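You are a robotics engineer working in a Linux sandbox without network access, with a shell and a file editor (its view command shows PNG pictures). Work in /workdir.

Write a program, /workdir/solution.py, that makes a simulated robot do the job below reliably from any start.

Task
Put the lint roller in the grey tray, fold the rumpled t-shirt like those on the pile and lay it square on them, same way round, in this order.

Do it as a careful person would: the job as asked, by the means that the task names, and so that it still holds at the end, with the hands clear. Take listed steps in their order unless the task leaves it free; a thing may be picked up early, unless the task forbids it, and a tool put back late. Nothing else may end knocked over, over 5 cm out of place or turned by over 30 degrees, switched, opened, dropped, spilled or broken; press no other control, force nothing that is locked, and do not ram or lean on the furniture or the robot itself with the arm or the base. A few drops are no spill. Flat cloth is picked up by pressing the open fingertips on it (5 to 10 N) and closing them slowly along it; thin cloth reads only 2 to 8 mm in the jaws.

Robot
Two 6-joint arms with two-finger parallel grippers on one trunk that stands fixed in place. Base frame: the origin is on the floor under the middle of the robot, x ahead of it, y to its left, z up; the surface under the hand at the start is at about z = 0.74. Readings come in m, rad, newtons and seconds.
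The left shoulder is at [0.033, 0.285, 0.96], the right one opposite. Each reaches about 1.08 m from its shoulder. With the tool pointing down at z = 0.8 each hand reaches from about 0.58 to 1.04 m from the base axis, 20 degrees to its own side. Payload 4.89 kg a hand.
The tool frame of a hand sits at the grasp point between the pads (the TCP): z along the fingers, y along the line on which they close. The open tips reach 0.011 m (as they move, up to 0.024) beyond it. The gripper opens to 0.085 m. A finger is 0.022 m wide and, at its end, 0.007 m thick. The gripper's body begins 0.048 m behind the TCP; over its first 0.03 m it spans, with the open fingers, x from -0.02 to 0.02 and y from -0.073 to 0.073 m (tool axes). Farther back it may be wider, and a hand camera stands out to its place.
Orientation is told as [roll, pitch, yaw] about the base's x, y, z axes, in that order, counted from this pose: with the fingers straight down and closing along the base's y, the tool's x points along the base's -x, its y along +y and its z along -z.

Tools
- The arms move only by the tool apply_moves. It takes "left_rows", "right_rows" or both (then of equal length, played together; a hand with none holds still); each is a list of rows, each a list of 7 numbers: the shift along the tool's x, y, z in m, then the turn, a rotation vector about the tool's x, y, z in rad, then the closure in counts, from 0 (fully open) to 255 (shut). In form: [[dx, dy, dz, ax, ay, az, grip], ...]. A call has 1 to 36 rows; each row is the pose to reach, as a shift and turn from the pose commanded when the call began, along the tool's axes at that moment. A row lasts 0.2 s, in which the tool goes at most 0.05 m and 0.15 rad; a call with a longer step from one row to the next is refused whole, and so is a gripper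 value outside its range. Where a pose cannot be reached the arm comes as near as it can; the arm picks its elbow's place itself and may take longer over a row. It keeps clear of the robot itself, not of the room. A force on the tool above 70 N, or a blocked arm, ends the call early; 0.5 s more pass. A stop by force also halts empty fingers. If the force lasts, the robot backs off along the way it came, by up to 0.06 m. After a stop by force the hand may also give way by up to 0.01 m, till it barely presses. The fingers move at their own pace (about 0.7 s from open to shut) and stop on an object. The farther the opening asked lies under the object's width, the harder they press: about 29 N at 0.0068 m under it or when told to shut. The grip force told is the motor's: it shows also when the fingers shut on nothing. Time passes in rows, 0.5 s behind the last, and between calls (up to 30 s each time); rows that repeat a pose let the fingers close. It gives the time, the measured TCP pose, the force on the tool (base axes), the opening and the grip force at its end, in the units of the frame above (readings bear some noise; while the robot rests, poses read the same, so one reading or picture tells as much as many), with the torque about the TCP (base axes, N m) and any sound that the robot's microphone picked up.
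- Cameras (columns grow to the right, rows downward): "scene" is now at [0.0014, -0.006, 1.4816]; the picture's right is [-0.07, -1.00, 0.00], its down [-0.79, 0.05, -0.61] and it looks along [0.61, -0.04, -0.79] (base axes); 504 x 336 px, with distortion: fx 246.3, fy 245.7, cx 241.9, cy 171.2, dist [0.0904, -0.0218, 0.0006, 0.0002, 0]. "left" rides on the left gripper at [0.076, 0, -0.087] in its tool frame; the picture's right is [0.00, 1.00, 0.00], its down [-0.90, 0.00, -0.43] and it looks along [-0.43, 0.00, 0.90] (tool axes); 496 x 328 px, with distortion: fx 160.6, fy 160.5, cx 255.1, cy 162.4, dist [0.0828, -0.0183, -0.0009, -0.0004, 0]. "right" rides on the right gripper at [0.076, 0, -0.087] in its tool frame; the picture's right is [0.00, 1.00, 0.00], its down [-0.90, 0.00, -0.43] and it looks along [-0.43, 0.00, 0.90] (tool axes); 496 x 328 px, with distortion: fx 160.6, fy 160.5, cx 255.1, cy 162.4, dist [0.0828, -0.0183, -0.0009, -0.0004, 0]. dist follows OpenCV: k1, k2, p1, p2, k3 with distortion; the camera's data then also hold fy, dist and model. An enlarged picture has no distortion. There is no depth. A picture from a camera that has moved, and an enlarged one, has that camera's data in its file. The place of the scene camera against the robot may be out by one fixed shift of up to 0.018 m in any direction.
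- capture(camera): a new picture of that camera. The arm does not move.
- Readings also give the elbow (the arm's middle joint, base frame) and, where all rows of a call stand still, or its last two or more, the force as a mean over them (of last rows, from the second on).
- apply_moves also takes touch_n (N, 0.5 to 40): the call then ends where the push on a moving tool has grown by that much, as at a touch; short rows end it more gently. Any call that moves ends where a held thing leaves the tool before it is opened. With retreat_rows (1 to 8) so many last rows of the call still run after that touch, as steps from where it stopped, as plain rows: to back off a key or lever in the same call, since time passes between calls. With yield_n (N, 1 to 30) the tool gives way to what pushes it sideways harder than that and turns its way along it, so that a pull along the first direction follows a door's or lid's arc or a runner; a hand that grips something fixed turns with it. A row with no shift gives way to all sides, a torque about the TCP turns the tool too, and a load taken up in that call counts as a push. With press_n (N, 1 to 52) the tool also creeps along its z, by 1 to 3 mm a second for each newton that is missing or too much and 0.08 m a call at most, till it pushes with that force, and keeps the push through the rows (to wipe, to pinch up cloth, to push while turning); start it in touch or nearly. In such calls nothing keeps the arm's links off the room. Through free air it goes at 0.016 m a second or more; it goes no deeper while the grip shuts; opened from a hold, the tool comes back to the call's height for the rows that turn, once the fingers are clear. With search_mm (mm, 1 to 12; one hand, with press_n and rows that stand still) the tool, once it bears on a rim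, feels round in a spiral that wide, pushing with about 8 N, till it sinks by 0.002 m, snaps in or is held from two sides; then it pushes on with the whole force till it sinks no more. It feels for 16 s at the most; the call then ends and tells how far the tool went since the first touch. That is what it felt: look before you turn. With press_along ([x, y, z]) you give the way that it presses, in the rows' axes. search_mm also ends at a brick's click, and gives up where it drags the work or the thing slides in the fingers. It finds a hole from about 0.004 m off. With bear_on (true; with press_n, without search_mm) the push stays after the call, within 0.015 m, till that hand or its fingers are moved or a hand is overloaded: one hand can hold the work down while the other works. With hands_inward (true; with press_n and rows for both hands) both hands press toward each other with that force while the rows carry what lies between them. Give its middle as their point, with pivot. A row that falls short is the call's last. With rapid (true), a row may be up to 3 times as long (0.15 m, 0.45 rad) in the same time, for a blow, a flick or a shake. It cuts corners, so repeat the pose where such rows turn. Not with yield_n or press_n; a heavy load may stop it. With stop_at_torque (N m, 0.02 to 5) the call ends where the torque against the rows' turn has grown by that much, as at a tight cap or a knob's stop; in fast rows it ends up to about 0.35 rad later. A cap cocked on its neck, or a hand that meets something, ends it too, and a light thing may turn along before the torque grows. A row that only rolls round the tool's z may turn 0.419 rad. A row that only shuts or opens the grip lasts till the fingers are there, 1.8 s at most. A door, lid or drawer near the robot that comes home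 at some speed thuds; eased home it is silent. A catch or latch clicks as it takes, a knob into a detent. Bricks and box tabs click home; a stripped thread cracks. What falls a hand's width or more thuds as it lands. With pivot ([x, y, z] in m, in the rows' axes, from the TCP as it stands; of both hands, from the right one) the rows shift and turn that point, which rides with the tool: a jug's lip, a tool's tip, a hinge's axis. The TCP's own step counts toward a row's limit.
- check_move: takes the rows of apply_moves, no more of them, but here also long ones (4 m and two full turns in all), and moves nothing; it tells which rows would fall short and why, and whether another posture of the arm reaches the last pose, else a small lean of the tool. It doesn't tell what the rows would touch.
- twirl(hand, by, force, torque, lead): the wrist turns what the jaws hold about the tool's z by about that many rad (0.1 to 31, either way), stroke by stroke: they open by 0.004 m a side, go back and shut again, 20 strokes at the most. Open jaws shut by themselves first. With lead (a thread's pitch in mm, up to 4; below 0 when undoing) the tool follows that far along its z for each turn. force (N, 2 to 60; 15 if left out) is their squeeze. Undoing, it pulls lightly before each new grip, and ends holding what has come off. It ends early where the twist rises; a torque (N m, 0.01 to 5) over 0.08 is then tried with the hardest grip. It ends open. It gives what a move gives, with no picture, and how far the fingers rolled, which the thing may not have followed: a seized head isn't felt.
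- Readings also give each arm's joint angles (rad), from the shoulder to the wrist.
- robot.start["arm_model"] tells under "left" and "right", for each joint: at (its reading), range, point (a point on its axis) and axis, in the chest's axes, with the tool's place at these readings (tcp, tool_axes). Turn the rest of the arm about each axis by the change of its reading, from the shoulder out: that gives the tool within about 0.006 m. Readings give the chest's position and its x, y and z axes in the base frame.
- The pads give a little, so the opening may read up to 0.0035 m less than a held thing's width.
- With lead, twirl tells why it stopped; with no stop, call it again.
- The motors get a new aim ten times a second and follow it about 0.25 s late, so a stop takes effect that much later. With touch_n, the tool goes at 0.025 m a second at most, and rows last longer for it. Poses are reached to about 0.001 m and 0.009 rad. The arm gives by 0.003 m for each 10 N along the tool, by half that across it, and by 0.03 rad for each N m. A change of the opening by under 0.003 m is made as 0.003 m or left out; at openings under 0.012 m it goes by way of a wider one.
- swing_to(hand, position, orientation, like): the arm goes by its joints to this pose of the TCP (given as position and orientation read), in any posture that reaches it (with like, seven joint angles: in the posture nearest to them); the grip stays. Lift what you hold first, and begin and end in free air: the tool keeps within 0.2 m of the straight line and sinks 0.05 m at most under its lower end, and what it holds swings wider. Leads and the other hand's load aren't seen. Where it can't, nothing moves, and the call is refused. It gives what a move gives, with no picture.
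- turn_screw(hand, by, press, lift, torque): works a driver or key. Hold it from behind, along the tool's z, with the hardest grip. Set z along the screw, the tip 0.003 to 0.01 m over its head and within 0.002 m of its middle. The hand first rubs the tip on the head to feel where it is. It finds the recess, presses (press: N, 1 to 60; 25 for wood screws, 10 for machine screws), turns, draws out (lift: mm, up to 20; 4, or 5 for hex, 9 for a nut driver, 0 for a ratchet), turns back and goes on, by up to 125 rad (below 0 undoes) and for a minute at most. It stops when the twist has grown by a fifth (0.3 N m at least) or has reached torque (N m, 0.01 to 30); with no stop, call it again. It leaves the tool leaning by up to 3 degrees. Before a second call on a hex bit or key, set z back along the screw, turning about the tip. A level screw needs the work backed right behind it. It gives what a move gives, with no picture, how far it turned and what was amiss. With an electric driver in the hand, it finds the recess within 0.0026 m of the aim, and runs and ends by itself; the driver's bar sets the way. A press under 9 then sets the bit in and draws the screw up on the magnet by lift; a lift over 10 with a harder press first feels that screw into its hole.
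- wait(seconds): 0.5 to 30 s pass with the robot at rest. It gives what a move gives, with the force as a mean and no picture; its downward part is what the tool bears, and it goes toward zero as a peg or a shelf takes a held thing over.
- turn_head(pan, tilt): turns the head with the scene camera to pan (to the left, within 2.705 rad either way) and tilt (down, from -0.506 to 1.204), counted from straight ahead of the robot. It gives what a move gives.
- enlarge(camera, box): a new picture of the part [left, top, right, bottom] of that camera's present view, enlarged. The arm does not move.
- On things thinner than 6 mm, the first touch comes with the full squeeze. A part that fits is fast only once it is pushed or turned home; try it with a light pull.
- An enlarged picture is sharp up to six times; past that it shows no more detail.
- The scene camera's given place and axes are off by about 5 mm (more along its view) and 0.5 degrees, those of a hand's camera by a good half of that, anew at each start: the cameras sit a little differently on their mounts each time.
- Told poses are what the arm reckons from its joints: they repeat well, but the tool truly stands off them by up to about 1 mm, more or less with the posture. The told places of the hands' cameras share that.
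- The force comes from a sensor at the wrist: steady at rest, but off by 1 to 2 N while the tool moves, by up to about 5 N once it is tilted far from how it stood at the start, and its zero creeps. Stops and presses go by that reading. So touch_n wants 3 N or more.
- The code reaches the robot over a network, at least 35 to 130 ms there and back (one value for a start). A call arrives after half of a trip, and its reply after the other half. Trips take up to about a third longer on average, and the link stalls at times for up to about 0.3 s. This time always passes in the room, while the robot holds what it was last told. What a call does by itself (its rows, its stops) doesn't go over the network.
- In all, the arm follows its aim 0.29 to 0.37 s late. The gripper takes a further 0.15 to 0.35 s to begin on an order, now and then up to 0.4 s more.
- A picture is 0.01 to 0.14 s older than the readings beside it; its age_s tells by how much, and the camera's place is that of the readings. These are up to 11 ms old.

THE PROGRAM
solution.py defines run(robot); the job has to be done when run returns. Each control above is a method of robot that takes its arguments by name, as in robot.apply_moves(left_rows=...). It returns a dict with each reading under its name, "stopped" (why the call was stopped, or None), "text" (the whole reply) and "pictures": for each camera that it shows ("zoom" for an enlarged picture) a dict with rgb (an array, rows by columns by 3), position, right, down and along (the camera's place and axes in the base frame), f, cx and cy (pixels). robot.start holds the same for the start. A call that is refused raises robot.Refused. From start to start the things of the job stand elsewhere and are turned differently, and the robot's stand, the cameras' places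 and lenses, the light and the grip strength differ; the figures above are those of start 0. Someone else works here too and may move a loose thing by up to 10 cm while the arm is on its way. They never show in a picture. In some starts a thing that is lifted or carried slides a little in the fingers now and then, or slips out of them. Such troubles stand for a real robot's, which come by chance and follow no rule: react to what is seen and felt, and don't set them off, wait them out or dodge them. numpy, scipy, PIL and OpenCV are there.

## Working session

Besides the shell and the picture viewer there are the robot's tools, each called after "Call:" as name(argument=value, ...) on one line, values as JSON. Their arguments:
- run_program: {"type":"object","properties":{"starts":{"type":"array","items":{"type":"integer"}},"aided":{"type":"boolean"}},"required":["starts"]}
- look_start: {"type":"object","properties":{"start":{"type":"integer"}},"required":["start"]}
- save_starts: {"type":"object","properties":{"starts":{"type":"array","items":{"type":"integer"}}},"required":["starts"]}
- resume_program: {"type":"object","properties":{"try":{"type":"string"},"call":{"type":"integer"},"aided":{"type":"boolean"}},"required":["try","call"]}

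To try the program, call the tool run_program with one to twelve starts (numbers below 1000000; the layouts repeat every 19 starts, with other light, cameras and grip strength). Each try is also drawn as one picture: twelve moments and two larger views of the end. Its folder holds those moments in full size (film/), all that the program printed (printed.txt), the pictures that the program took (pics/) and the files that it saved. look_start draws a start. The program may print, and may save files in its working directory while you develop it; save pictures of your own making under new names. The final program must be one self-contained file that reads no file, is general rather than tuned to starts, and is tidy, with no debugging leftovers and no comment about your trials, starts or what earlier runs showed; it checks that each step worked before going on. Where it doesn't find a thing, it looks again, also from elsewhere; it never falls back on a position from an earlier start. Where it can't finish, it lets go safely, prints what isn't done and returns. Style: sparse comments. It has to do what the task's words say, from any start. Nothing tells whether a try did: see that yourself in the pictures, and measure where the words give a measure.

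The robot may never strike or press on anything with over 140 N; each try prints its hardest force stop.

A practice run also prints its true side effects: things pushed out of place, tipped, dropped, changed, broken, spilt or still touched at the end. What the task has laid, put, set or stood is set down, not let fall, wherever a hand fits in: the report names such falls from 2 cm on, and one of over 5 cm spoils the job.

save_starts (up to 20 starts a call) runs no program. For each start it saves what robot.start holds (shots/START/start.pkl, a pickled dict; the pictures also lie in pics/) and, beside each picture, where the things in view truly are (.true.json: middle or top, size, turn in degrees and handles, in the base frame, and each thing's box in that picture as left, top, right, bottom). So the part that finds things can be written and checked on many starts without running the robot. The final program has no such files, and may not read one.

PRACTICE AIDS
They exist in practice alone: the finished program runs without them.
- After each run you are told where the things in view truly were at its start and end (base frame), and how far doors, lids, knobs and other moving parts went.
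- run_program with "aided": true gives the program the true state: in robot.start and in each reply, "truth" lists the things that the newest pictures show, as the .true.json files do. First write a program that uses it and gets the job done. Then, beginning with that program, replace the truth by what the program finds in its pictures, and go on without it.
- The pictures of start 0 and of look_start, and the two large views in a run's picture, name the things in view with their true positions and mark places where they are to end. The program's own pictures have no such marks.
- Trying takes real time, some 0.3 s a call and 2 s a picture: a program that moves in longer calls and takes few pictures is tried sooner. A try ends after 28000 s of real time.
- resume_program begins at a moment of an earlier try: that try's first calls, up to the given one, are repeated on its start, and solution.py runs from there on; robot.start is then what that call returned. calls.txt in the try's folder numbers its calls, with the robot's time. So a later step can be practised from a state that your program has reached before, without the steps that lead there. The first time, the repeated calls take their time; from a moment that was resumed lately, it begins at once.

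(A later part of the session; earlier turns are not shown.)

```bash
cd /workdir; cat src/c_view.py src/d_find.py
```

```text
# ---------------------------------------------------------------- pictures

def project(picture, points):
    d = np.asarray(points, np.float32) - np.asarray(picture['position'], np.float32)
    axes = np.array([picture['right'], picture['down'], picture['along']], np.float32)
    x, y, z = np.moveaxis(d @ axes.T, -1, 0)
    z = np.maximum(z, 1e-3)
    x, y = np.clip(x / z, -2.2, 2.2), np.clip(y / z, -2.2, 2.2)
    if picture.get('dist') is not None:
        k1, k2, p1, p2, k3 = np.float32(picture['dist'])
        r2 = np.minimum(x * x + y * y, 3.2)
        k = 1 + r2 * (k1 + r2 * (k2 + r2 * k3))
        x, y = (x * k + 2 * p1 * x * y + p2 * (r2 + 2 * x * x),
                y * k + p1 * (r2 + 2 * y * y) + 2 * p2 * x * y)
    return np.stack([picture['cx'] + picture['f'] * x, picture['cy'] + picture.get('fy', picture['f']) * y], -1)


def ray(picture, pixel):
    f = picture['f']
    matrix = np.array([[f, 0, picture['cx']], [0, picture.get('fy', f), picture['cy']], [0, 0, 1]])
    dist = np.asarray(picture['dist'], float) if picture.get('dist') is not None else None
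    x, y = cv2.undistortPoints(np.array([[pixel]], float), matrix, dist).ravel()
    return unit(x * np.asarray(picture['right']) + y * np.asarray(picture['down']) + picture['along'])


class Grid:
    """A map of a level plane: rows run with x, columns with y."""

    def __init__(self, low, high, cell):
        self.low, self.cell = np.array(low, float), cell
        self.shape = tuple(np.ceil((np.array(high) - self.low) / cell).astype(int) + 1)
        self.xy = np.float32(self.low + cell * np.moveaxis(np.indices(self.shape), 0, -1))

    def pixels(self, xy):
        return ((np.asarray(xy) - self.low) / self.cell)[..., ::-1]

    def places(self, pixels):
        return self.low + self.cell * np.asarray(pixels, float)[..., ::-1]

    def fill(self, polygon):
        mask = np.zeros(self.shape, np.uint8)
        cv2.fillPoly(mask, [np.int32(np.round(16 * self.pixels(polygon)))], 1, shift=4)
        return mask > 0

    def disc(self, radius):
        size = 2 * max(1, int(round(radius / self.cell))) + 1
        return cv2.getStructuringElement(cv2.MORPH_ELLIPSE, (size, size))

    def morph(self, mask, kind, radius):
        return cv2.morphologyEx(np.uint8(mask), kind, self.disc(radius)) > 0

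    def blobs(self, mask, least):
        """Connected parts of at least that area, the largest first."""
        count, labels, stats, _ = cv2.connectedComponentsWithStats(np.uint8(mask))
        order = 1 + np.argsort(-stats[1:, cv2.CC_STAT_AREA])
        return [labels == i for i in order if stats[i, cv2.CC_STAT_AREA] * self.cell ** 2 >= least]

    def area(self, mask):
        return np.count_nonzero(mask) * self.cell ** 2

    def outline(self, mask):
        contours = cv2.findContours(np.uint8(mask), cv2.RETR_EXTERNAL, cv2.CHAIN_APPROX_NONE)[0]
        return self.places(max(contours, key=len)[:, 0])

    def view(self, picture, z):
        """The picture's colours on the plane at height z, and where they are valid."""
        uv = np.float32(project(picture, np.dstack([self.xy, np.full(self.shape, z, np.float32)])))
        rgb = cv2.remap(picture['rgb'], uv, None, cv2.INTER_LINEAR)
        seen = cv2.remap(np.uint8(~picture['hidden']), uv, None, cv2.INTER_NEAREST) > 0
        return rgb, seen


def tint(rgb):
    """Above 0 for blue, below 0 for wood, near 0 for grey and white."""
    rgb = np.float32(rgb)
    return (rgb[..., 2] - rgb[..., 0]) / (rgb[..., 2] + rgb[..., 0] + 12)


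def robot_mask(picture, hands):
    """Where the arms and grippers stand in a picture."""
    mask = np.zeros(picture['rgb'].shape[:2], np.uint8)
    balls = []
    for h in HANDS:
        p, R = hands.pose(h)
        found = hands.arm[h].solve(p, R)
        own = norm(p + R @ [0.076, 0, -0.087] - picture['position']) < 0.03
        if found is not None:
            chain = list(found[1][:-1]) + [p - 0.15 * R[:, 2]]
            for a, b, radius in zip(chain, chain[1:], (0.085, 0.075, 0.068, 0.062, 0.062, 0.055)):
                balls += [(a + u * (b - a), radius) for u in np.linspace(0, 1, 3 + int(norm(b - a) / 0.03))]
            balls += [(chain[5] - 0.04 * R[:, 2], 0.06), (chain[1] + 0.3 * (chain[1] - chain[2]), 0.08)]
        if not own:
            balls.append((p + R @ [0.07, 0, -0.095], 0.04))
        half = hands.gap(h) / 2
        tip = tip_length(2 * half)
        parts = [[(x, y, z) for x in (-0.03, 0.03) for y in (-0.04, 0.04) for z in (-0.15, -0.052)]]
        for s in (-1, 1):
            parts.append([(x, s * (half + y), z) for x in (-0.013, 0.013) for y in (-0.002, 0.012)
                          for z in (tip + 0.002, tip - 0.045)])
            parts.append([(x, s * y, z) for x in (-0.021, 0.021)
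                          for y, z in ((half - 0.002, tip - 0.04), (half + 0.03, tip - 0.042), (0.075, -0.07), (0, -0.085))])
        for part in parts:
            corners = p + np.array(part) @ R.T
            if np.any((corners - picture['position']) @ picture['along'] > 0.02):
                pairs = [a + u * (b - a) for a in corners for b in corners for u in (0.2, 0.4)]
                ahead = [q for q in pairs + list(corners) if (q - picture['position']) @ picture['along'] > 0.01]
                cv2.fillConvexPoly(mask, cv2.convexHull(np.int32(project(picture, np.array(ahead)))), 1)
    ring = np.array([along(a) for a in np.linspace(0, 2 * np.pi, 12, endpoint=False)])
    for centre, radius in balls:
        sight = centre - picture['position']
        if sight @ picture['along'] > 0.3 * norm(sight) and norm(sight) > 1.2 * radius:
            a = unit(np.cross(sight, picture['down']))
            rim = centre + 1.08 * radius * (ring[:, :1] * a + ring[:, 1:] * np.cross(unit(sight), a))
            cv2.fillConvexPoly(mask, cv2.convexHull(np.int32(project(picture, rim))), 1)
    return mask > 0


WOOD_TINT, CLOTH_TINT = -0.31, 0.26


def colour_cast(pictures):
    """How far a camera's tints are off, judged by the wooden top."""
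    values = np.concatenate([tint(p['rgb'])[~p['hidden'] & (p['rgb'].max(2) > 70)] for p in pictures])
    values = values[values < -0.2]
    if len(values) < 2000:
        return 0.0
    counts, edges = np.histogram(values, np.arange(-0.5, -0.245, 0.005))
    return float(edges[np.argmax(ndimage.gaussian_filter1d(np.float32(counts), 3))] - WOOD_TINT)


class Map:
    """One or more pictures laid on a level plane; each cell is taken from the steepest view of it."""

    def __init__(self, grid, pictures, z):
        self.grid, self.z = grid, z
        self.rgb = np.zeros(grid.shape + (3,), np.uint8)
        self.tint = np.zeros(grid.shape, np.float32)
        best = np.full(grid.shape, np.inf, np.float32)
        for picture in pictures:
            rgb, seen = grid.view(picture, z)
            x, y, height = picture['position'] - at((0, 0), z)
            cost = np.float32(np.hypot(grid.xy[..., 0] - x, grid.xy[..., 1] - y) / height + picture['doubt'])
            take = seen & (cost < best)
            best[take] = cost[take]
            self.rgb[take] = rgb[take]
            self.tint[take] = (tint(rgb) - picture['cast'])[take]
        self.seen = np.isfinite(best)
        self.wood = self.seen & (self.tint < -0.225)
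        self.blue = self.seen & (self.tint > 0.12)

    def cloth(self, within=True):
        """Blue parts out to their true edges, with prints and dark folds filled in."""
        grid = self.grid
        core = grid.morph(self.blue & within, cv2.MORPH_OPEN, 0.004)
        mask = grid.morph(core, cv2.MORPH_DILATE, 0.008) & self.seen & (self.tint > -0.06) & within
        return ndimage.binary_fill_holes(mask)


class Box:
    """A rectangle on a plane; its length runs along the heading yaw."""

    def __init__(self, centre, length, width, yaw):
        self.centre, self.length, self.width, self.yaw = np.array(centre, float), length, width, yaw

    @classmethod
    def around(cls, points):
        centre, (a, b), angle = cv2.minAreaRect(np.float32(points))
        yaw = np.radians(angle) + (0 if a >= b else np.pi / 2)
        return cls(centre, max(a, b), min(a, b), wrap(yaw, np.pi))

    def place(self, ahead, left):
        return self.centre + ahead * along(self.yaw) + left * across(along(self.yaw))

    def local(self, points):
        return (np.asarray(points) - self.centre) @ np.array([along(self.yaw), across(along(self.yaw))]).T

    def corners(self, margin=0.0):
        a, b = self.length / 2 + margin, self.width / 2 + margin
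        return np.array([self.place(a, b), self.place(a, -b), self.place(-a, -b), self.place(-a, b)])


def find_table(top):
    """Near, far, right and left bounds of the wooden top."""
    grid = top.grid
    parts = grid.blobs(grid.morph(top.wood, cv2.MORPH_OPEN, 0.012), 0.03)
    if not parts:
        return None
    wood = np.any(parts, 0)
    rows = np.flatnonzero(wood.sum(1) * grid.cell > 0.3)
    columns = np.flatnonzero(wood.sum(0) * grid.cell > 0.15)
    if not len(rows) or not len(columns):
        return None
    (near, right), (far, left) = grid.places([[columns[0], rows[0]], [columns[-1], rows[-1]]])
    return near, far, right, left


def grey_things(top, table):
    grid = top.grid
    cloth = grid.morph(top.cloth(), cv2.MORPH_DILATE, 0.006)
    mask = top.seen & (top.tint > -0.17) & ~cloth & table
    return grid.blobs(ndimage.binary_fill_holes(grid.morph(mask, cv2.MORPH_OPEN, 0.005)), 0.003)


def whole(top, mask):
    """Nothing of the thing can be hidden or out of the picture."""
    return bool(top.seen[top.grid.morph(mask, cv2.MORPH_DILATE, 0.008)].all())


def find_tray(top, table):
    for mask in grey_things(top, table):
        box = Box.around(top.grid.outline(mask))
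        if 0.24 < box.length < 0.4 and 0.09 < box.width < 0.2 and whole(top, mask):
            return box
    return None


def find_roller(top, table):
    """A box whose heading points from the handle to the roll."""
    grid = top.grid
    for mask in grey_things(top, table):
        points = grid.xy[mask].astype(float)
        middle = points.mean(0)
        axis = np.linalg.svd(points - middle, full_matrices=False)[2][0]
        for _ in range(2):
            s = (points - middle) @ axis
            low, high = s.min(), s.max()
            ends = [points[abs(s - low - part * (high - low)) < 0.02] for part in (0.2, 0.75)]
            if min(map(len, ends)) == 0:
                break
            if len(ends[0]) > len(ends[1]):
                axis = -axis
        else:
            handle, roll = (end.mean(0) for end in ends)
            width = len(ends[1]) * grid.cell ** 2 / 0.04
            if 0.17 < high - low < 0.28 and 0.035 < width < 0.08 and whole(top, mask):
                axis = unit(roll - handle)
                s = (points - handle) @ axis
                return Box(handle + axis * (s.min() + s.max()) / 2, np.ptp(s), width, heading(axis))
    return None


def fit_box(points, yaw):
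    """The rectangle that the middle parts of an outline's four sides follow."""
    box = Box.around(points)
    if abs(wrap(box.yaw - yaw, np.pi)) > np.pi / 4:
        box = Box(box.centre, box.width, box.length, box.yaw + np.pi / 2)
    box.yaw = yaw + wrap(box.yaw - yaw, np.pi)
    for _ in range(3):
        a, b = box.local(points).T
        sides = [(a, b, abs(b) < 0.42 * box.width, 1), (b, a, abs(a) < 0.42 * box.length, -1)]
        edges, turns = [], []
        for depth, run, middle, sense in sides:
            for sign in (1, -1):
                on = middle & (sign * depth > 0)
                if on.sum() < 10:
                    return box
                edges.append(np.mean(depth[on]))
                turns.append((-sense * np.polyfit(run[on], depth[on], 1)[0], np.ptp(run[on]) ** 3))
        turn = np.average([t for t, _ in turns], weights=[w for _, w in turns])
        box = Box(box.place((edges[0] + edges[1]) / 2, (edges[2] + edges[3]) / 2),
                  edges[0] - edges[1], edges[2] - edges[3], box.yaw + turn)
    return box


def find_pile(top, table):
    """The blue thing with the squarest outline."""
    found = []
    for mask in top.grid.blobs(top.cloth(table), 0.06):
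        box = Box.around(top.grid.outline(mask))
        found.append((top.grid.area(mask) / (box.length * box.width), mask))
    if not found:
        return None
    fullness, mask = max(found, key=lambda item: item[0])
    return mask if fullness > 0.8 else None


def find_roll(top, within):
    """The roller's white roll alone, for where it lies on something else."""
    grid = top.grid
    neutral = top.seen & (abs(top.tint) < 0.14) & within
    if grid.area(neutral) < 0.003:
        return None
    light = top.rgb.min(2)
    peak = np.percentile(light[neutral], 100 * (1 - 0.001 / grid.area(neutral)))
    for part in (0.72, 0.78, 0.84, 0.9):
        for mask in grid.blobs(grid.morph(neutral & (light > part * peak), cv2.MORPH_OPEN, 0.011), 0.0025):
            box = Box.around(grid.outline(mask))
            if 0.085 < box.length < 0.135 and 0.03 < box.width < 0.068:
                return box
    return None


# The shirt seen from the middle between its collar's tips: places as (ahead, left).
SHIRT_LENGTH, SHIRT_WIDTH = 0.66, 0.49
TOP_EDGE = np.array([(-0.02, 0.0), (-0.015, 0.04), (0.0, 0.075), (-0.07, 0.21), (-0.16, 0.36)])


def top_edge(left):
    return np.interp(np.abs(left), TOP_EDGE[:, 1], TOP_EDGE[:, 0])


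class Shirt:
    """What a map shows of the loose shirt."""

    def __init__(self, top, mask):
        self.grid, self.mask = top.grid, mask
        self.outline = self.grid.outline(mask)
        self.points = self.grid.xy[mask].astype(float)
        self.centre = self.points.mean(0)
        self.depth = self.grid.cell * np.where(mask, ndimage.distance_transform_edt(mask) - 0.5,
                                               0.5 - ndimage.distance_transform_edt(~mask))
        letters = (self.depth > 0.012) & top.seen & (top.tint < 0.1)
        letters &= top.rgb[..., 0] > 1.6 * np.median(top.rgb[..., 0][mask])
        self.printed = self.grid.area(letters) > 0.002
        self.print_at = self.grid.xy[letters].mean(0) if self.printed else None

    def inside(self, points):
        """How far within the outline these places lie."""
        cells = (np.asarray(points) - self.grid.low) / self.grid.cell
        return ndimage.map_coordinates(self.depth, cells.T, order=1, mode='nearest')

    def collar(self, reach):
        """The frame whose top edge, out to that reach on either side, follows the outline; None if none does."""
        left = np.linspace(-reach, reach, 45)[:, None]
        ahead = top_edge(left)

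        def misses(pose):
            return self.inside(pose[:2] + ahead * along(pose[2]) + left * across(along(pose[2])))
        line, step = self.outline, int(0.09 / self.grid.cell)
        seeds = []
        for i in range(0, len(line), 2):
            out = across(unit(line[(i + step) % len(line)] - line[i - step % len(line)]))
            out *= np.sign(np.diff(self.inside([line[i] + 0.03 * out, line[i] - 0.03 * out]))[0]) or 1
            seeds.append(np.array([*(line[i] + 0.02 * out), heading(out)]))
        seeds.sort(key=lambda pose: np.mean(misses(pose) ** 2))
        fits = [optimize.least_squares(misses, seed, loss='soft_l1', f_scale=0.003, x_scale=(1, 1, 8),
                                       diff_step=None, max_nfev=25) for seed in seeds[:6]]
        best = min(fits, key=lambda fit: fit.cost)
        self.miss = np.sqrt(np.mean(best.fun ** 2)) #D
        if np.sqrt(np.mean(best.fun ** 2)) > 0.005:
            return None
        return Box(best.x[:2], 0, 0, wrap(best.x[2]))

    def cover(self, frame):
        """The part of the spread-out body that the cloth fills."""
        places = [frame.place(ahead, left) for ahead in np.linspace(-0.09, 0.02 - SHIRT_LENGTH, 20)
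                  for left in np.linspace(-0.47, 0.47, 16) * SHIRT_WIDTH]
        return float(np.mean(self.inside(places) > 0))

    def edge(self, start, way):
        """Where a line from a place within leaves the cloth."""
        steps = np.arange(0, 0.7, 0.001)
        out = np.flatnonzero(self.inside(start + steps[:, None] * way) < 0)
        return start + steps[out[0] if len(out) else -1] * way

    def folded(self, collar):
        """The box of a folded shirt, from its back end to the collar's tips."""
        if collar is None:
            return None
        box = fit_box(self.outline, collar.yaw)
        front, back = box.local(collar.centre)[0], -box.length / 2
        if abs(wrap(box.yaw - collar.yaw)) > 0.3 or box.width > 0.34:
            return None
        return Box(box.place((front + back) / 2, 0), front - back, box.width, box.yaw)

    def sides(self, box, stations):
        """How far the cloth reaches to the left and to the right of the box's axis at these places along it."""
        left = across(along(box.yaw))
        return np.array([[box.local(self.edge(box.place(ahead, 0), way * left))[1] for ahead in stations] for way in (1, -1)])

    def proud(self, box):
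        """How far the cloth sticks out of that box."""
        return float((abs(box.local(self.outline)) - (box.length / 2, box.width / 2)).max())

    def sharpest_tip(self):
        """The end of the cloth that stands out most, those toward the robot first."""
        body = self.grid.morph(self.mask, cv2.MORPH_OPEN, 0.03)
        cells = tuple(np.int32(np.round((self.outline - self.grid.low) / self.grid.cell)).T)
        beyond = self.grid.cell * ndimage.distance_transform_edt(~body)[cells] if body.any() else 0
        offset = self.outline - self.centre
        return self.outline[np.argmax(beyond + 0.15 * np.linalg.norm(offset, axis=1) - 0.15 * offset[:, 0])]

    def inward(self, tip):
        return unit(self.points[np.linalg.norm(self.points - tip, axis=1) < 0.05].mean(0) - tip)
```

```bash
cd /workdir; cat src/e_job.py src/f_cloth.py
```

```text
# ---------------------------------------------------------------- the table and its rigid things

ROLL, BALANCE, ROLL_MIDDLE = 0.0255, 0.035, 0.055
TRAY_FLOOR, TRAY_RIM = 0.004, 0.028


class Bench:
    """Looking at the table; moving the roller, the tray and the pile."""

    def __init__(self, robot):
        self.robot = robot
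        self.hands = Hands(robot)
        self.go = self.hands.go
        self.z = 0.74
        self.cast = {}
        self.roller_yaw = 0.0
        self.first = [self.label(camera, robot.start['pictures'][camera]) for camera in HANDS + ('scene',)]

    def label(self, camera, picture):
        picture = dict(picture, rgb=np.ascontiguousarray(picture['rgb'], np.uint8),
                       position=np.array(picture['position'], float), doubt=float(camera == 'scene'))
        picture['hidden'] = robot_mask(picture, self.hands)
        if camera not in self.cast:
            self.cast[camera] = colour_cast([picture])
        picture['cast'] = self.cast[camera]
        return picture

    def picture(self, camera):
        return self.label(camera, self.robot.capture(camera=camera)['pictures'][camera])

    def enlarged(self, camera, picture, points):
        """A sharper picture of the part of the view that holds these points."""
        height, width = picture['rgb'].shape[:2]
        uv = project(picture, points)
        low = np.clip(uv.min(0) - 3, 0, (width - 30, height - 20))
        high = np.clip(uv.max(0) + 3, low + (30, 20), (width, height))
        reply = self.robot.enlarge(camera=camera, box=[int(v) for v in (*low, *high)])
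        return self.label(camera, reply['pictures']['zoom'])

    def over(self, h, xy, height):
        """A goal from which the hand's camera has that place in the clear part of its view."""
        arm = self.hands.arm[h]
        x, y = max(xy[0], 0.36), xy[1]
        for _ in range(40):
            for lean in np.arange(0, 0.36, 0.05):
                p = np.array([x - 0.9 * height * np.tan(lean), y, self.z + height])
                if arm.reaches(p, tool(0, lean), 0.025):
                    return Goal(p, tool(0, lean), OPEN)
            x, y = (x, y) + 0.02 * unit(arm.base[:2] - (x, y))
        raise Trouble(f'the {h} hand cannot look at {np.round(xy, 2)}')

    def rest(self, h):
        """A place out of the other hand's way."""
        y = max(self.table[3] - 0.1, 0.45) if h == 'left' else min(self.table[2] + 0.15, -0.45)
        return self.over(h, (0.45, y), 0.4)

    def on_table(self, grid, margin=0.012):
        near, far, right, left = self.table
        return grid.fill([(near + margin, right + margin), (far - margin, right + margin),
                          (far - margin, left - margin), (near + margin, left - margin)])

    def survey(self):
        room = Grid((0.1, -1.3), (1.5, 1.3), 0.006)
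        self.table = find_table(Map(room, self.first, self.z))
        for pan in (0.0, 0.6, -0.6):
            if self.table is None:
                self.robot.turn_head(pan=pan, tilt=0.85)
                self.table = find_table(Map(room, [self.picture('scene')], self.z))
        if self.table is None:
            raise Trouble('the table is not in sight')
        near, far, right, left = self.table
        for shift in (0.0, 0.1, -0.08):
            self.go(Leg(left=self.over('left', (near + 0.24 + shift, left - 0.3), 0.44),
                        right=self.over('right', (near + 0.3 + shift, right + 0.33), 0.46), pace=FAST))
            self.cast = {'scene': self.cast['scene']}
            pictures = [self.picture(h) for h in HANDS]
            seen = find_table(Map(room, pictures, self.z))
            if seen is None:
                continue
            self.table = (seen[0], far, seen[2], seen[3])
            self.grid = Grid((seen[0] - 0.15, seen[2] - 0.03), (far, seen[3] + 0.03), 0.003)
            top = Map(self.grid, pictures, self.z + 0.03)
            table = self.on_table(self.grid)
            self.tray, pile = find_tray(top, table), find_pile(top, table)
            save('survey', top.rgb) #D
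            if self.tray is not None and pile is not None:
                self.pile = Box.around(self.grid.outline(pile))
                return
        raise Trouble('the tray or the pile is not in sight')

    def feel_pile(self):
        """The pile's height, by a light touch."""
        hands, spot, opening = self.hands, self.pile.place(-0.1, 0), 0.04
        self.go(Leg(right=Goal(at(spot, self.z + 0.16), tool(), opening), pace=FAST),
                Leg(right=Goal(at(spot, self.z + 0.1))))
        if not self.go(Leg(right=Goal(at(spot, self.z + 0.03)), pace=0.0025), touch_n=4):
            raise Trouble('the pile was not felt')
        p, R = hands.pose('right')
        self.pile_z = p[2] - fingertip_depth(R, opening)
        self.go(Leg(right=Goal(at(spot, self.z + 0.2)), pace=FAST))

    def measure_pile(self, z):
        """The outline of the pile's top, which is at about that height."""
        for ahead, height in ((0.01, 0.42), (-0.04, 0.5), (0.07, 0.5)):
            self.go(Leg(right=self.over('right', self.pile.place(ahead, 0), height), pace=FAST))
            picture = self.picture('right')
            sharp = self.enlarged('right', picture, [at(c, z) for c in self.pile.corners(0.09)])
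            grid = Grid(self.pile.centre - 0.33, self.pile.centre + 0.33, 0.002)
            top = Map(grid, [sharp], z - 0.004)
            save('pile', top.rgb) #D
            mask = find_pile(top, grid.fill(self.pile.corners(0.09)) & self.on_table(grid, -0.02))
            if mask is not None and whole(top, mask):
                seen = Shirt(top, mask)
                box = seen.folded(seen.collar(0.11))
                if box is not None:
                    self.pile = box
                    note('pile', box.centre, box.length, box.width, np.degrees(box.yaw), z, seen.print_at is not None and box.local(seen.print_at), true_pile()) #D
                    return seen
        raise Trouble('the pile is not in sight')

    def pushing_pose(self, ends, yaw, way, lean):
        """Orientation, opening and height with which both fingers push side by side between these places."""
        arm = self.hands.arm['right']
        for tilt in np.arange(0, 0.61, 0.05):
            R = rotation(-tilt * at(across(along(yaw)), 0)) @ tool(yaw + way * np.pi / 2, lean)
            opening = min(OPEN, 0.025 / max(np.sin(tilt), 0.01))
            z = self.z + 0.004 + fingertip_depth(R, opening)
            if all(arm.reaches(at(xy, z + dz), R) for xy in ends for dz in (0, 0.1)):
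                return R, opening, z
        raise Trouble('the side of the pile is out of reach')

    def push_pile(self, goal, z):
        """Push the pile sideways toward that box with the flats of the fingers, then look at it."""
        pile, ahead = self.pile, along(goal.yaw)
        sideways = (goal.centre - pile.centre) @ across(ahead)
        way, distance = np.sign(sideways), abs(sideways)
        normal = way * across(ahead)
        drift = np.clip((goal.centre - pile.centre) @ ahead / distance, -0.24, 0.24)
        contact = pile.place(0.008 - drift * pile.width / 2, -way * pile.width / 2)
        lean = 0.4 if z > self.pile_z else 0.0
        path = normal + drift * ahead
        R, opening, level = self.pushing_pose([contact - 0.045 * normal, contact + distance * path], goal.yaw, way, lean)
        if opening < OPEN:
            distance = min(distance, 0.13)
        begin, end = contact - 0.045 * normal, contact + distance * path - 0.014 * normal
        self.go(Leg(right=Goal(at(begin, level + 0.14), R, opening), pace=FAST), Leg(right=Goal(at(begin, level + 0.04))))
        if self.go(Leg(right=Goal(at(begin, level))), touch_n=6):
            end = begin
        else:
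            self.go(Leg(right=Goal(at(contact - 0.014 * normal, level)), pace=0.012), Leg(right=Goal(at(end, level)), pace=0.018))
            self.pile = Box(pile.centre + distance * path, pile.length, pile.width, goal.yaw)
        self.go(Leg(right=Goal(at(end - 0.03 * normal, level + 0.01))), Leg(right=Goal(at(end - 0.04 * normal, level + 0.15))))
        return self.measure_pile(z)

    def pile_home(self, z):
        for _ in range(4):
            off = self.home.local(self.pile.centre)
            if abs(off[1]) < 0.02 and abs(off[0]) < 0.04:
                return
            self.go(Leg(left=self.rest('left'), pace=FAST))
            goal = self.home
            if abs(off[0]) > 0.03 + 0.24 * abs(off[1]):
                goal = Box(self.home.place(off[0] / 2, abs(off[0]) / 0.45), 0, 0, self.home.yaw)
            self.push_pile(goal, z)
        if norm(self.pile.centre - self.home.centre) > 0.045:
            raise Trouble('the pile is not back in its place')

    def search(self, finder, z, near):
        """Look for a thing from where the hands are, then from other places."""
        x, y = near
        for offset in (None, (0.0, 0.42), (0.1, 0.5), (-0.1, 0.36), (0.22, 0.45)):
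            if offset is not None:
                middle = np.clip(y, self.table[2] + 0.4, self.table[3] - 0.3)
                self.go(Leg({h: self.over(h, (x + offset[0], middle + 0.22 * SIDE[h]), offset[1]) for h in HANDS}, FAST))
            pictures = [self.picture(h) for h in HANDS]
            pictures.sort(key=lambda picture: norm(picture['position'][:2] - near))
            for views in ([pictures[0]], [pictures[1]], pictures):
                found = finder(Map(self.grid, views, z), self.on_table(self.grid, 0.004))
                if found is not None:
                    return found
        return None

    def see_tray(self):
        """Look at the tray from above. Returns the roller if that lies in it or on it."""
        self.go(Leg(left=self.over('left', self.tray.place(0.01, 0), 0.32), pace=FAST))
        top = Map(self.grid, [self.picture('left')], self.z + TRAY_RIM)
        save('tray', top.rgb) #D
        tray = find_tray(top, self.on_table(self.grid, 0.004)) or self.search(find_tray, self.z + TRAY_RIM, self.tray.centre)
        roll = find_roll(top, self.grid.fill((tray or self.tray).corners(0.08)))
        if tray is None and roll is None:
            raise Trouble('the tray is not in sight')
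        if tray is not None and (roll is None or tray.length < self.tray.length + 0.015):
            self.tray = tray
        note('tray', tray and (tray.centre, tray.length, tray.width, np.degrees(tray.yaw)), roll and (roll.centre, roll.length, roll.width, np.degrees(roll.yaw))) #D
        return roll and self.with_handle(roll, top)

    def with_handle(self, roll, top):
        """The whole roller of a roll: its handle lies on the side with no wood or cloth, else as it last lay."""
        def grey(yaw):
            handle = Box(roll.centre - 0.11 * along(yaw), 0.08, 0.016, yaw)
            cells = top.grid.fill(handle.corners()) & top.seen
            return np.mean(abs(top.tint[cells]) < 0.14) if cells.any() else 0.5
        yaw = self.roller_yaw + wrap(roll.yaw - self.roller_yaw, np.pi)
        if grey(yaw + np.pi) > grey(yaw) + 0.3:
            yaw += np.pi
        return Box(roll.centre - ROLL_MIDDLE * along(yaw), 0.216, roll.width, yaw)

    def in_tray(self, roller):
        ends = self.tray.local([roller.place(way * roller.length / 2, 0) for way in (1, -1)])
        return bool(np.all(abs(ends) < (self.tray.length / 2 - 0.004, self.tray.width / 2 - 0.015)))

    def roller_anywhere(self, top, table):
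        roller = find_roller(top, table)
        roll = None if roller else find_roll(top, table)
        return roller or (roll and self.with_handle(roll, top))

    def roller_plan(self, roller):
        """The hand, grip and laying pose with the least lean."""
        grip = at(roller.place(BALANCE, 0), self.z + ROLL + 0.002)
        options = []
        for h, arm in self.hands.arm.items():
            for lean, flip, ahead in itertools.product(np.arange(-0.6, 0.61, 0.05), (0, np.pi), (0, np.pi)):
                yaw, turn = wrap(roller.yaw + flip), wrap(self.tray.yaw + ahead - roller.yaw)
                if abs(yaw) > 2.2 or abs(yaw + turn) > 2.9:
                    continue
                spot = at(self.tray.centre + BALANCE * along(roller.yaw + turn), grip[2] + TRAY_FLOOR)
                options.append((abs(lean) + 0.2 * abs(turn) + 0.1 * abs(yaw), h, tool(yaw, lean), spot, tool(yaw + turn, lean), turn))
        for _, h, R, spot, laid, turn in sorted(options, key=lambda option: option[0]):
            if all(self.hands.arm[h].reaches(p + dz * UP, pose) for p, pose in ((grip, R), (spot, laid)) for dz in (0, 0.12)):
                return h, grip, R, spot, laid, roller.yaw + turn
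        raise Trouble('the lint roller is out of reach')

    def carry_roller(self, roller):
        """One try at taking the roller and laying it in the tray."""
        hands = self.hands
        h, grip, R, spot, laid, yaw = self.roller_plan(roller)
        opening = 0.068 if norm(roller.centre - self.tray.centre) < 0.15 else OPEN
        self.roller_yaw = roller.yaw
        self.go(Leg({h: Goal(grip + 0.16 * UP, R, opening), OTHER[h]: self.rest(OTHER[h])}, FAST))
        try:
            self.go(Leg({h: Goal(grip + 0.06 * UP)}))
            top = Map(self.grid, [self.picture(h)], self.z + ROLL)
            roll = self.grid.fill(Box(roller.place(ROLL_MIDDLE, 0), 0.085, 0.03, roller.yaw).corners()) & top.seen
            if roll.any() and np.mean(abs(top.tint[roll]) < 0.14) < 0.7:
                raise Trouble('the lint roller is no longer there')
            self.go(Leg({h: Goal(grip)}, 0.005), touch_n=6)
            self.go(Leg({h: Goal(opening=SHUT)}))
            note('roller gap', hands.gap(h), hands.p[h]) #D
            if abs(hands.gap(h) - 2 * ROLL) > 0.008:
                raise Trouble('the fingers are not on the roll')
            above = self.z + 0.15
            self.go(Leg({h: Goal(at(grip, above))}, 0.03), Leg({h: Goal(at(spot, above), laid)}), Leg({h: Goal(spot + 0.035 * UP)}, 0.03))
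            self.roller_yaw = yaw
            self.go(Leg({h: Goal(spot - 0.003 * UP)}, 0.004), touch_n=4)
        finally:
            self.go(Leg({h: Goal(opening=0.066)}), Leg({h: Goal(at(hands.p[h], self.z + 0.2))}))
        if h == 'right':
            self.go(Leg(right=self.rest(h), pace=FAST))

    def stow_roller(self):
        roller = self.see_tray()
        near = (self.tray.centre + 2 * self.pile.centre) / 3
        for _ in range(7):
            if roller is not None and self.in_tray(roller):
                return
            roller = roller or self.search(self.roller_anywhere, self.z + ROLL, near)
            if roller is None:
                raise Trouble('the lint roller is not in sight')
            note('roller', roller.centre, np.degrees(roller.yaw)) #D
            near = roller.centre
            try:
                self.carry_roller(roller)
            except Trouble as trouble:
                print('Trying the lint roller again:', trouble)
                note('TROUBLE', trouble) #D
                self.go(Leg(right=self.over('right', (near[0], min(near[1], self.tray.centre[1] - 0.4)), 0.42),
                            left=self.rest('left'), pace=FAST))
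            roller = self.see_tray()
        if roller is None or not self.in_tray(roller):
            raise Trouble('the lint roller is not in the tray')

    def slide_tray(self, goal):
        """Take the tray by its left wall, beside the roller's handle, and slide it to that place."""
        hands = self.hands
        for _ in range(3):
            shift = goal - self.tray.centre
            if norm(shift) < 0.025:
                return
            grip = at(self.tray.place(-0.03 * np.cos(self.roller_yaw - self.tray.yaw), self.tray.width / 2 - 0.004), self.z + 0.036)
            R = self.hands.arm['left'].lean_to_reach(grip + at(shift, 0), tool(self.tray.yaw), 0.5)
            if R is None:
                break
            self.go(Leg(left=Goal(grip + 0.09 * UP, R, 0.03), pace=FAST), Leg(left=Goal(grip + 0.025 * UP)))
            if not self.go(Leg(left=Goal(grip), pace=0.005), touch_n=6):
                self.go(Leg(left=Goal(opening=SHUT)))
                note('tray gap', hands.gap('left')) #D
                if 0.0015 < hands.gap('left') < 0.01:
                    self.go(Leg(left=Goal(grip + at(shift, 0)), pace=0.02))
                    self.tray.centre = self.tray.centre + shift
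            self.go(Leg(left=Goal(opening=0.025)), Leg(left=Goal(hands.p['left'] + 0.12 * UP)))
            self.see_tray()
        if norm(goal - self.tray.centre) > 0.04:
            raise Trouble('the tray does not slide to its place')


# ---------------------------------------------------------------- handling cloth

INWARD = {'left': -np.pi / 2, 'right': np.pi / 2}
THIN, DOUBLE, THICK = 0.0034, 0.007, 0.011


class ClothHands(Bench):
    """Ways to take, hang and lay cloth."""

    def stances(self, h, xy, yaw, z, play):
        """Poses whose shut fingertips touch that place, the most upright and least turned first."""
        arm = self.hands.arm[h]
        outward = wrap(heading(xy - arm.base[:2]) - yaw, np.pi)
        turns = np.linspace(0, np.clip(outward, -play, play), 1 + int(min(abs(outward), play) / 0.1))
        for turn, lean in sorted(itertools.product(turns, np.arange(-14, 15) * 0.05), key=lambda t: 2 * abs(t[0]) + abs(t[1])):
            R = tool(yaw + turn, lean)
            p = at(xy - 0.008 * R[:2, 2], z + fingertip_depth(R, SHUT))
            if arm.reaches(p, R) and arm.reaches(p + 0.08 * UP, R):
                yield 2 * abs(turn) + abs(lean), p, R

    def stand(self, grips, z, play):
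        """A pose for each grip, such that the arms keep clear of each other."""
        hands = self.hands
        options = [list(itertools.islice(self.stances(h, xy, yaw, z, play), 24)) for h, (xy, yaw) in grips.items()]
        for choice in sorted(itertools.product(*options), key=lambda choice: sum(option[0] for option in choice)):
            poses = {h: option[1:] for h, option in zip(grips, choice)}
            if all(hands.clearance({h: (poses[h][0] + dz * UP, poses[h][1]) if h in poses else (hands.p[h], hands.R[h])
                                    for h in HANDS}) > 0.003 for dz in (0, 0.08)):
                return poses
        raise Trouble('the shirt cannot be reached there')

    def pinch(self, grips, opening, span=0.05, play=0.3, z=None, heap=False):
        """Press on the cloth and gather it. The jaws stop short of shut: a full squeeze knots the layers."""
        hands = self.hands
        poses = self.stand(grips, self.z if z is None else z, play)
        raised = {h: 0.4 * (opening - THIN) for h in grips}

        def pressing(width, up=0.0):
            rise = tip_length(width) - tip_length(SHUT) + up
            return {h: Goal(p + (rise + raised[h]) * UP, opening=width) for h, (p, _) in poses.items()}
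        self.go(Leg({h: Goal(p + (0.17 if heap else 0.08) * UP, R, span) for h, (p, R) in poses.items()}, FAST))
        idle = {h: hands.force(h)[2] for h in grips}
        if heap:
            self.go(Leg(pressing(span, 0.05)))
            self.go(Leg(pressing(span), 0.005), touch_n=9)
            raised = {h: raised[h] + hands.p[h][2] - pressing(span)[h].p[2] for h in grips}
        else:
            self.go(Leg(pressing(span, 0.02)), Leg(pressing(span), 0.008))
        push = {h: hands.force(h)[2] - idle[h] for h in grips}
        raised = {h: max(raised[h] + 0.00035 * np.clip(push[h] - 7.5, -7, 25), -0.002) for h in grips}
        widths = np.linspace(span, opening, 1 + int(round((span - opening) / 0.009)))[1:]
        self.go(*[Leg(pressing(width)) for width in widths[:-1]], Leg(pressing(opening, 0.0015)),
                Leg(pressing(opening, 0.005)))
        note('pinch', {h: (grips[h][0], push[h], 1000 * raised[h], 1000 * hands.gap(h), hands.squeeze(h), hands.force(h)[2] - idle[h]) for h in grips}) #D
        for lift in (0.012, 0.04):
            self.tighten(grips)
            self.go(Leg({h: Goal(hands.p[h] + lift * UP) for h in grips}, 0.02))
        self.tighten(grips)
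        self.check_hold(*grips)

    def tighten(self, which):
        hands = self.hands
        for _ in range(2):
            loose = {h: min(hands.opening[h], hands.gap(h)) - 0.0033 for h in which if hands.squeeze(h) < 5}
            loose = {h: Goal(opening=max(opening, SHUT)) for h, opening in loose.items() if opening > -0.0003}
            if not loose:
                return
            self.go(Leg(loose))
            note('tightened', {h: (1000 * hands.opening[h], 1000 * hands.gap(h), hands.squeeze(h)) for h in loose}) #D

    def check_hold(self, *which):
        note('hold', {h: (1000 * self.hands.gap(h), self.hands.squeeze(h)) for h in which}) #D
        for h in which:
            if not self.hands.holds(h):
                raise Trouble(f'the {h} hand does not hold the shirt')

    def at_tip(self, h, tip, inward, inset=0.018):
        """A grip just inside a tip of the outline that closes across the tip."""
        middle = 0.5 * INWARD[h]
        return tip + inset * inward, middle + wrap(heading(inward) - middle, np.pi)

    def abreast(self, line, ahead, height, pace=0.048, turn=INWARD, lean=0.0, skew=0.0):
        """Both hands side by side, the line's width apart, at that place along its heading."""
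        leaning = rotation(-lean * at(across(along(line.yaw)), 0))
        return Leg({h: Goal(at(line.place(ahead + SIDE[h] * skew, SIDE[h] * line.width / 2), self.z + height),
                            leaning @ tool(line.yaw + turn[h])) for h in HANDS}, pace)

    def tauten(self, line, ahead, height, tension, most):
        """Draw the hands apart till the cloth between them pulls with that force."""
        hands = self.hands

        def pull():
            return (hands.force('right') - hands.force('left'))[:2] @ across(along(line.yaw)) / 2
        self.go(self.abreast(line, ahead, height))
        self.check_hold(*HANDS)
        slack, felt = pull(), 0.0
        while line.width < most:
            line.width += np.clip((tension - felt) / 90, 0.008, 0.025)
            self.go(self.abreast(line, ahead, height))
            felt = pull() - slack
            note('taut', line.width, felt, hands.squeeze('left'), hands.squeeze('right')) #D
            if felt > tension - 0.3:
                return
        raise Trouble('the shirt does not come taut between the hands')

    def let_go(self, which, way):
        """Open a little and stroke the held edge down flat."""
        p, step = dict(self.hands.p), at(way, 0)
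        self.go(Leg({h: Goal(p[h] + 0.012 * step + 0.002 * UP, opening=0.03) for h in which}, rows=3),
                Leg({h: Goal(p[h] + 0.045 * step + 0.004 * UP) for h in which}, 0.02),
                Leg({h: Goal(p[h] + 0.03 * step + 0.1 * UP) for h in which}))

    def room(self):
        """The right and left bounds of the free part of the table."""
        return self.pile.corners()[:, 1].max(), self.tray.corners()[:, 1].min()

    def centred(self, right, left):
        """The y nearest to the robot's middle that leaves that much room on either side."""
        low, high = self.room()
        return np.clip(0.0, low + right, high - left) if low + right < high - left else (low + right + high - left) / 2

    def see_shirt(self, pictures):
        """The shirt is where every picture that shows a place shows cloth there."""
        grid = self.grid
        free = self.on_table(grid, 0.002) & ~grid.fill(self.pile.corners(0.016)) & ~grid.fill(self.tray.corners())
        tops = [Map(grid, [picture], self.z + 0.006) for picture in pictures]
        cloth = [top.cloth(free) for top in tops]
        mask = np.any(cloth, 0) & ~np.any([top.seen & ~c for top, c in zip(tops, cloth)], 0)
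        top = Map(grid, pictures, self.z + 0.006)
        save('top', top.rgb) #D
        note('truth', true_shirt() and (true_shirt()['own_corners'], true_shirt()['neck'], true_shirt()['lies_open'], true_shirt()['top_z'])) #D
        parts = grid.blobs(mask, 0.004)
        return Shirt(top, ndimage.binary_fill_holes(parts[0])) if parts else None

    def look(self, place):
        """The shirt as the free hands' cameras see it from above."""
        near, far = self.table[:2]
        if self.hands.holds('left'):
            self.go(Leg(right=self.over('right', place + (-0.06, -0.08), 0.45), pace=FAST))
            return self.see_shirt([self.picture('right')])
        for x, y in (place, (near + 0.25, np.mean(self.room())), (near + 0.3, self.room()[0]), (near + 0.3, self.room()[1] - 0.2)):
            goals = {h: self.over(h, (min(x, 0.8), y + 0.21 * SIDE[h]), 0.42) for h in HANDS}
            self.go(Leg({h: Goal(goal.p, tool(INWARD[h]), OPEN) for h, goal in goals.items()}, FAST))
            pictures = [self.picture(h) for h in HANDS]
            seen = find_table(Map(self.grid, pictures, self.z))
            if seen is not None and seen[0] < near:
                self.table = (seen[0], *self.table[1:])
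            shirt = self.see_shirt(pictures)
            if shirt is not None:
                return shirt
        raise Trouble('the shirt is not in sight')

    def take_lowest(self, h):
        """Hang the shirt from this hand, trail its lower end on the table and take that with the other."""
        other, hands = OTHER[h], self.hands
        right, left = self.room()
        x = max(self.table[0] + 0.2, 0.55)
        y = max(right + 0.12, -0.12) if h == 'left' else min(max(right + 0.42, 0.1), left - 0.12)
        while hands.arm[h].lean_to_reach(np.array([x, y, self.z + 0.84]), tool()) is None:
            x, y = x - 0.005, y + 0.02 * SIDE[h]
        self.go(Leg({h: Goal(at(hands.p[h], self.z + 0.3))}),
                Leg({h: Goal((x, y, self.z + 0.84), tool()), other: self.rest(other)}), Leg({h: Goal()}, rows=2))
        self.check_hold(h)
        note('hang', hands.p[h], true_shirt() and (true_shirt()['own_corners'], true_shirt()['neck'])) #D
        self.go(Leg({h: Goal((x, y + 0.44 * SIDE[h], self.z + 0.42)), other: self.over(other, (x + 0.03, y), 0.33)}))
        for attempt in range(3):
            self.check_hold(h)
            shirt = self.see_shirt([self.picture(other)])
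            ends = [] if shirt is None else shirt.outline[(hands.p[h][1] - shirt.outline[:, 1]) * SIDE[h] > 0.1]
            if len(ends):
                tip = ends[np.argmax(np.linalg.norm(ends - hands.p[h][:2], axis=1))]
                try:
                    return self.pinch({other: self.at_tip(other, tip, shirt.inward(tip), 0.018 + 0.008 * attempt)}, THIN, play=1.6)
                except Trouble as trouble:
                    print('Trying the lower end again:', trouble)
                    note('TROUBLE', trouble) #D
            self.go(Leg({other: Goal(hands.p[other] + 0.03 * UP, opening=0.05)}),
                    Leg({h: Goal(hands.p[h] - 0.05 * UP), other: self.over(other, (x + 0.03, y), 0.33)}))
        raise Trouble('the lower end of the shirt could not be taken')

    def put_down(self, h):
        """This hand lays its end down and lets go, while the other holds on."""
        hands = self.hands
        x, y = hands.p[h][0], min(hands.p[OTHER[h]][1] + 0.35 * SIDE[h], self.room()[1] - 0.1)
        self.go(Leg({h: Goal((x, y, self.z + 0.1))}), Leg({h: Goal((x, y, self.z + 0.09), opening=0.05)}, rows=2),
                Leg({h: Goal((x, y + 0.05 * SIDE[h], self.z + 0.25))}))

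    def lay_out(self, y, yaw, length, depth, tension):
        """Stretch the shirt between the hands and drag it away from the robot onto the table."""
        hands = self.hands
        near, far = self.table[:2]
        line = Box((min(near + depth + 0.16, far - 0.14), y), 0, length, yaw)
        while any(hands.arm[h].lean_to_reach(goal.p, goal.R, 0.75) is None
                  for h, goal in self.abreast(line, 0.045, 0.045).goals.items()):
            line.centre[0] -= 0.01
        begin = max(-depth - 0.16, (0.33 + length / 2 * abs(np.sin(yaw)) - line.centre[0]) / np.cos(yaw))
        most, line.width = length + 0.14, length - 0.09
        self.go(Leg({h: Goal(at(hands.p[h], max(hands.p[h][2], self.z + 0.22))) for h in HANDS}))
        self.tauten(line, max(begin, near + 0.08 - line.centre[0]), depth + 0.1, tension, most)
        self.picture('scene') #D
        legs = [self.abreast(line, begin, depth + 0.03), self.abreast(line, -0.14, 0.1), self.abreast(line, 0, 0.055, 0.03)]
        line.width -= 0.01 * tension + 0.01
        self.go(*legs, self.abreast(line, 0, 0.042))
        self.check_hold(*HANDS)
        return line

    def put_all_down(self):
        """Whatever is still held is laid on the free part of the table; the hands end open and raised."""
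        hands = self.hands
        holding = [h for h in HANDS if hands.holds(h)]
        right, left = self.room()
        x, y = max(self.table[0] + 0.25, 0.55), self.centred(0.3, 0.2)
        self.go(Leg({h: Goal(hands.p[h] + 0.03 * UP, opening=None if h in holding else 0.05) for h in HANDS}))
        if any(hands.p[h][2] > self.z + 0.16 or hands.p[h][1] < right for h in holding):
            height = max([hands.p[h][2] for h in holding] + [self.z + 0.55])
            apart = 0.12 * (len(holding) - 1)
            self.go(Leg({h: Goal(at(hands.p[h], max(hands.p[h][2], self.z + 0.3))) for h in HANDS}),
                    Leg({h: Goal((x - 0.05, y + SIDE[h] * apart, height), tool()) if h in holding else self.rest(h) for h in HANDS}),
                    Leg({h: Goal((x + 0.08, y + SIDE[h] * (apart + 0.06), self.z + 0.12)) for h in holding}))
        elif holding:
            self.go(Leg({h: Goal(at(hands.p[h], self.z + 0.045)) for h in holding}))
        self.go(Leg({h: Goal(opening=0.05) for h in HANDS}),
                Leg({h: Goal(at(hands.p[h], max(hands.p[h][2], self.z + 0.25))) for h in HANDS}))
```

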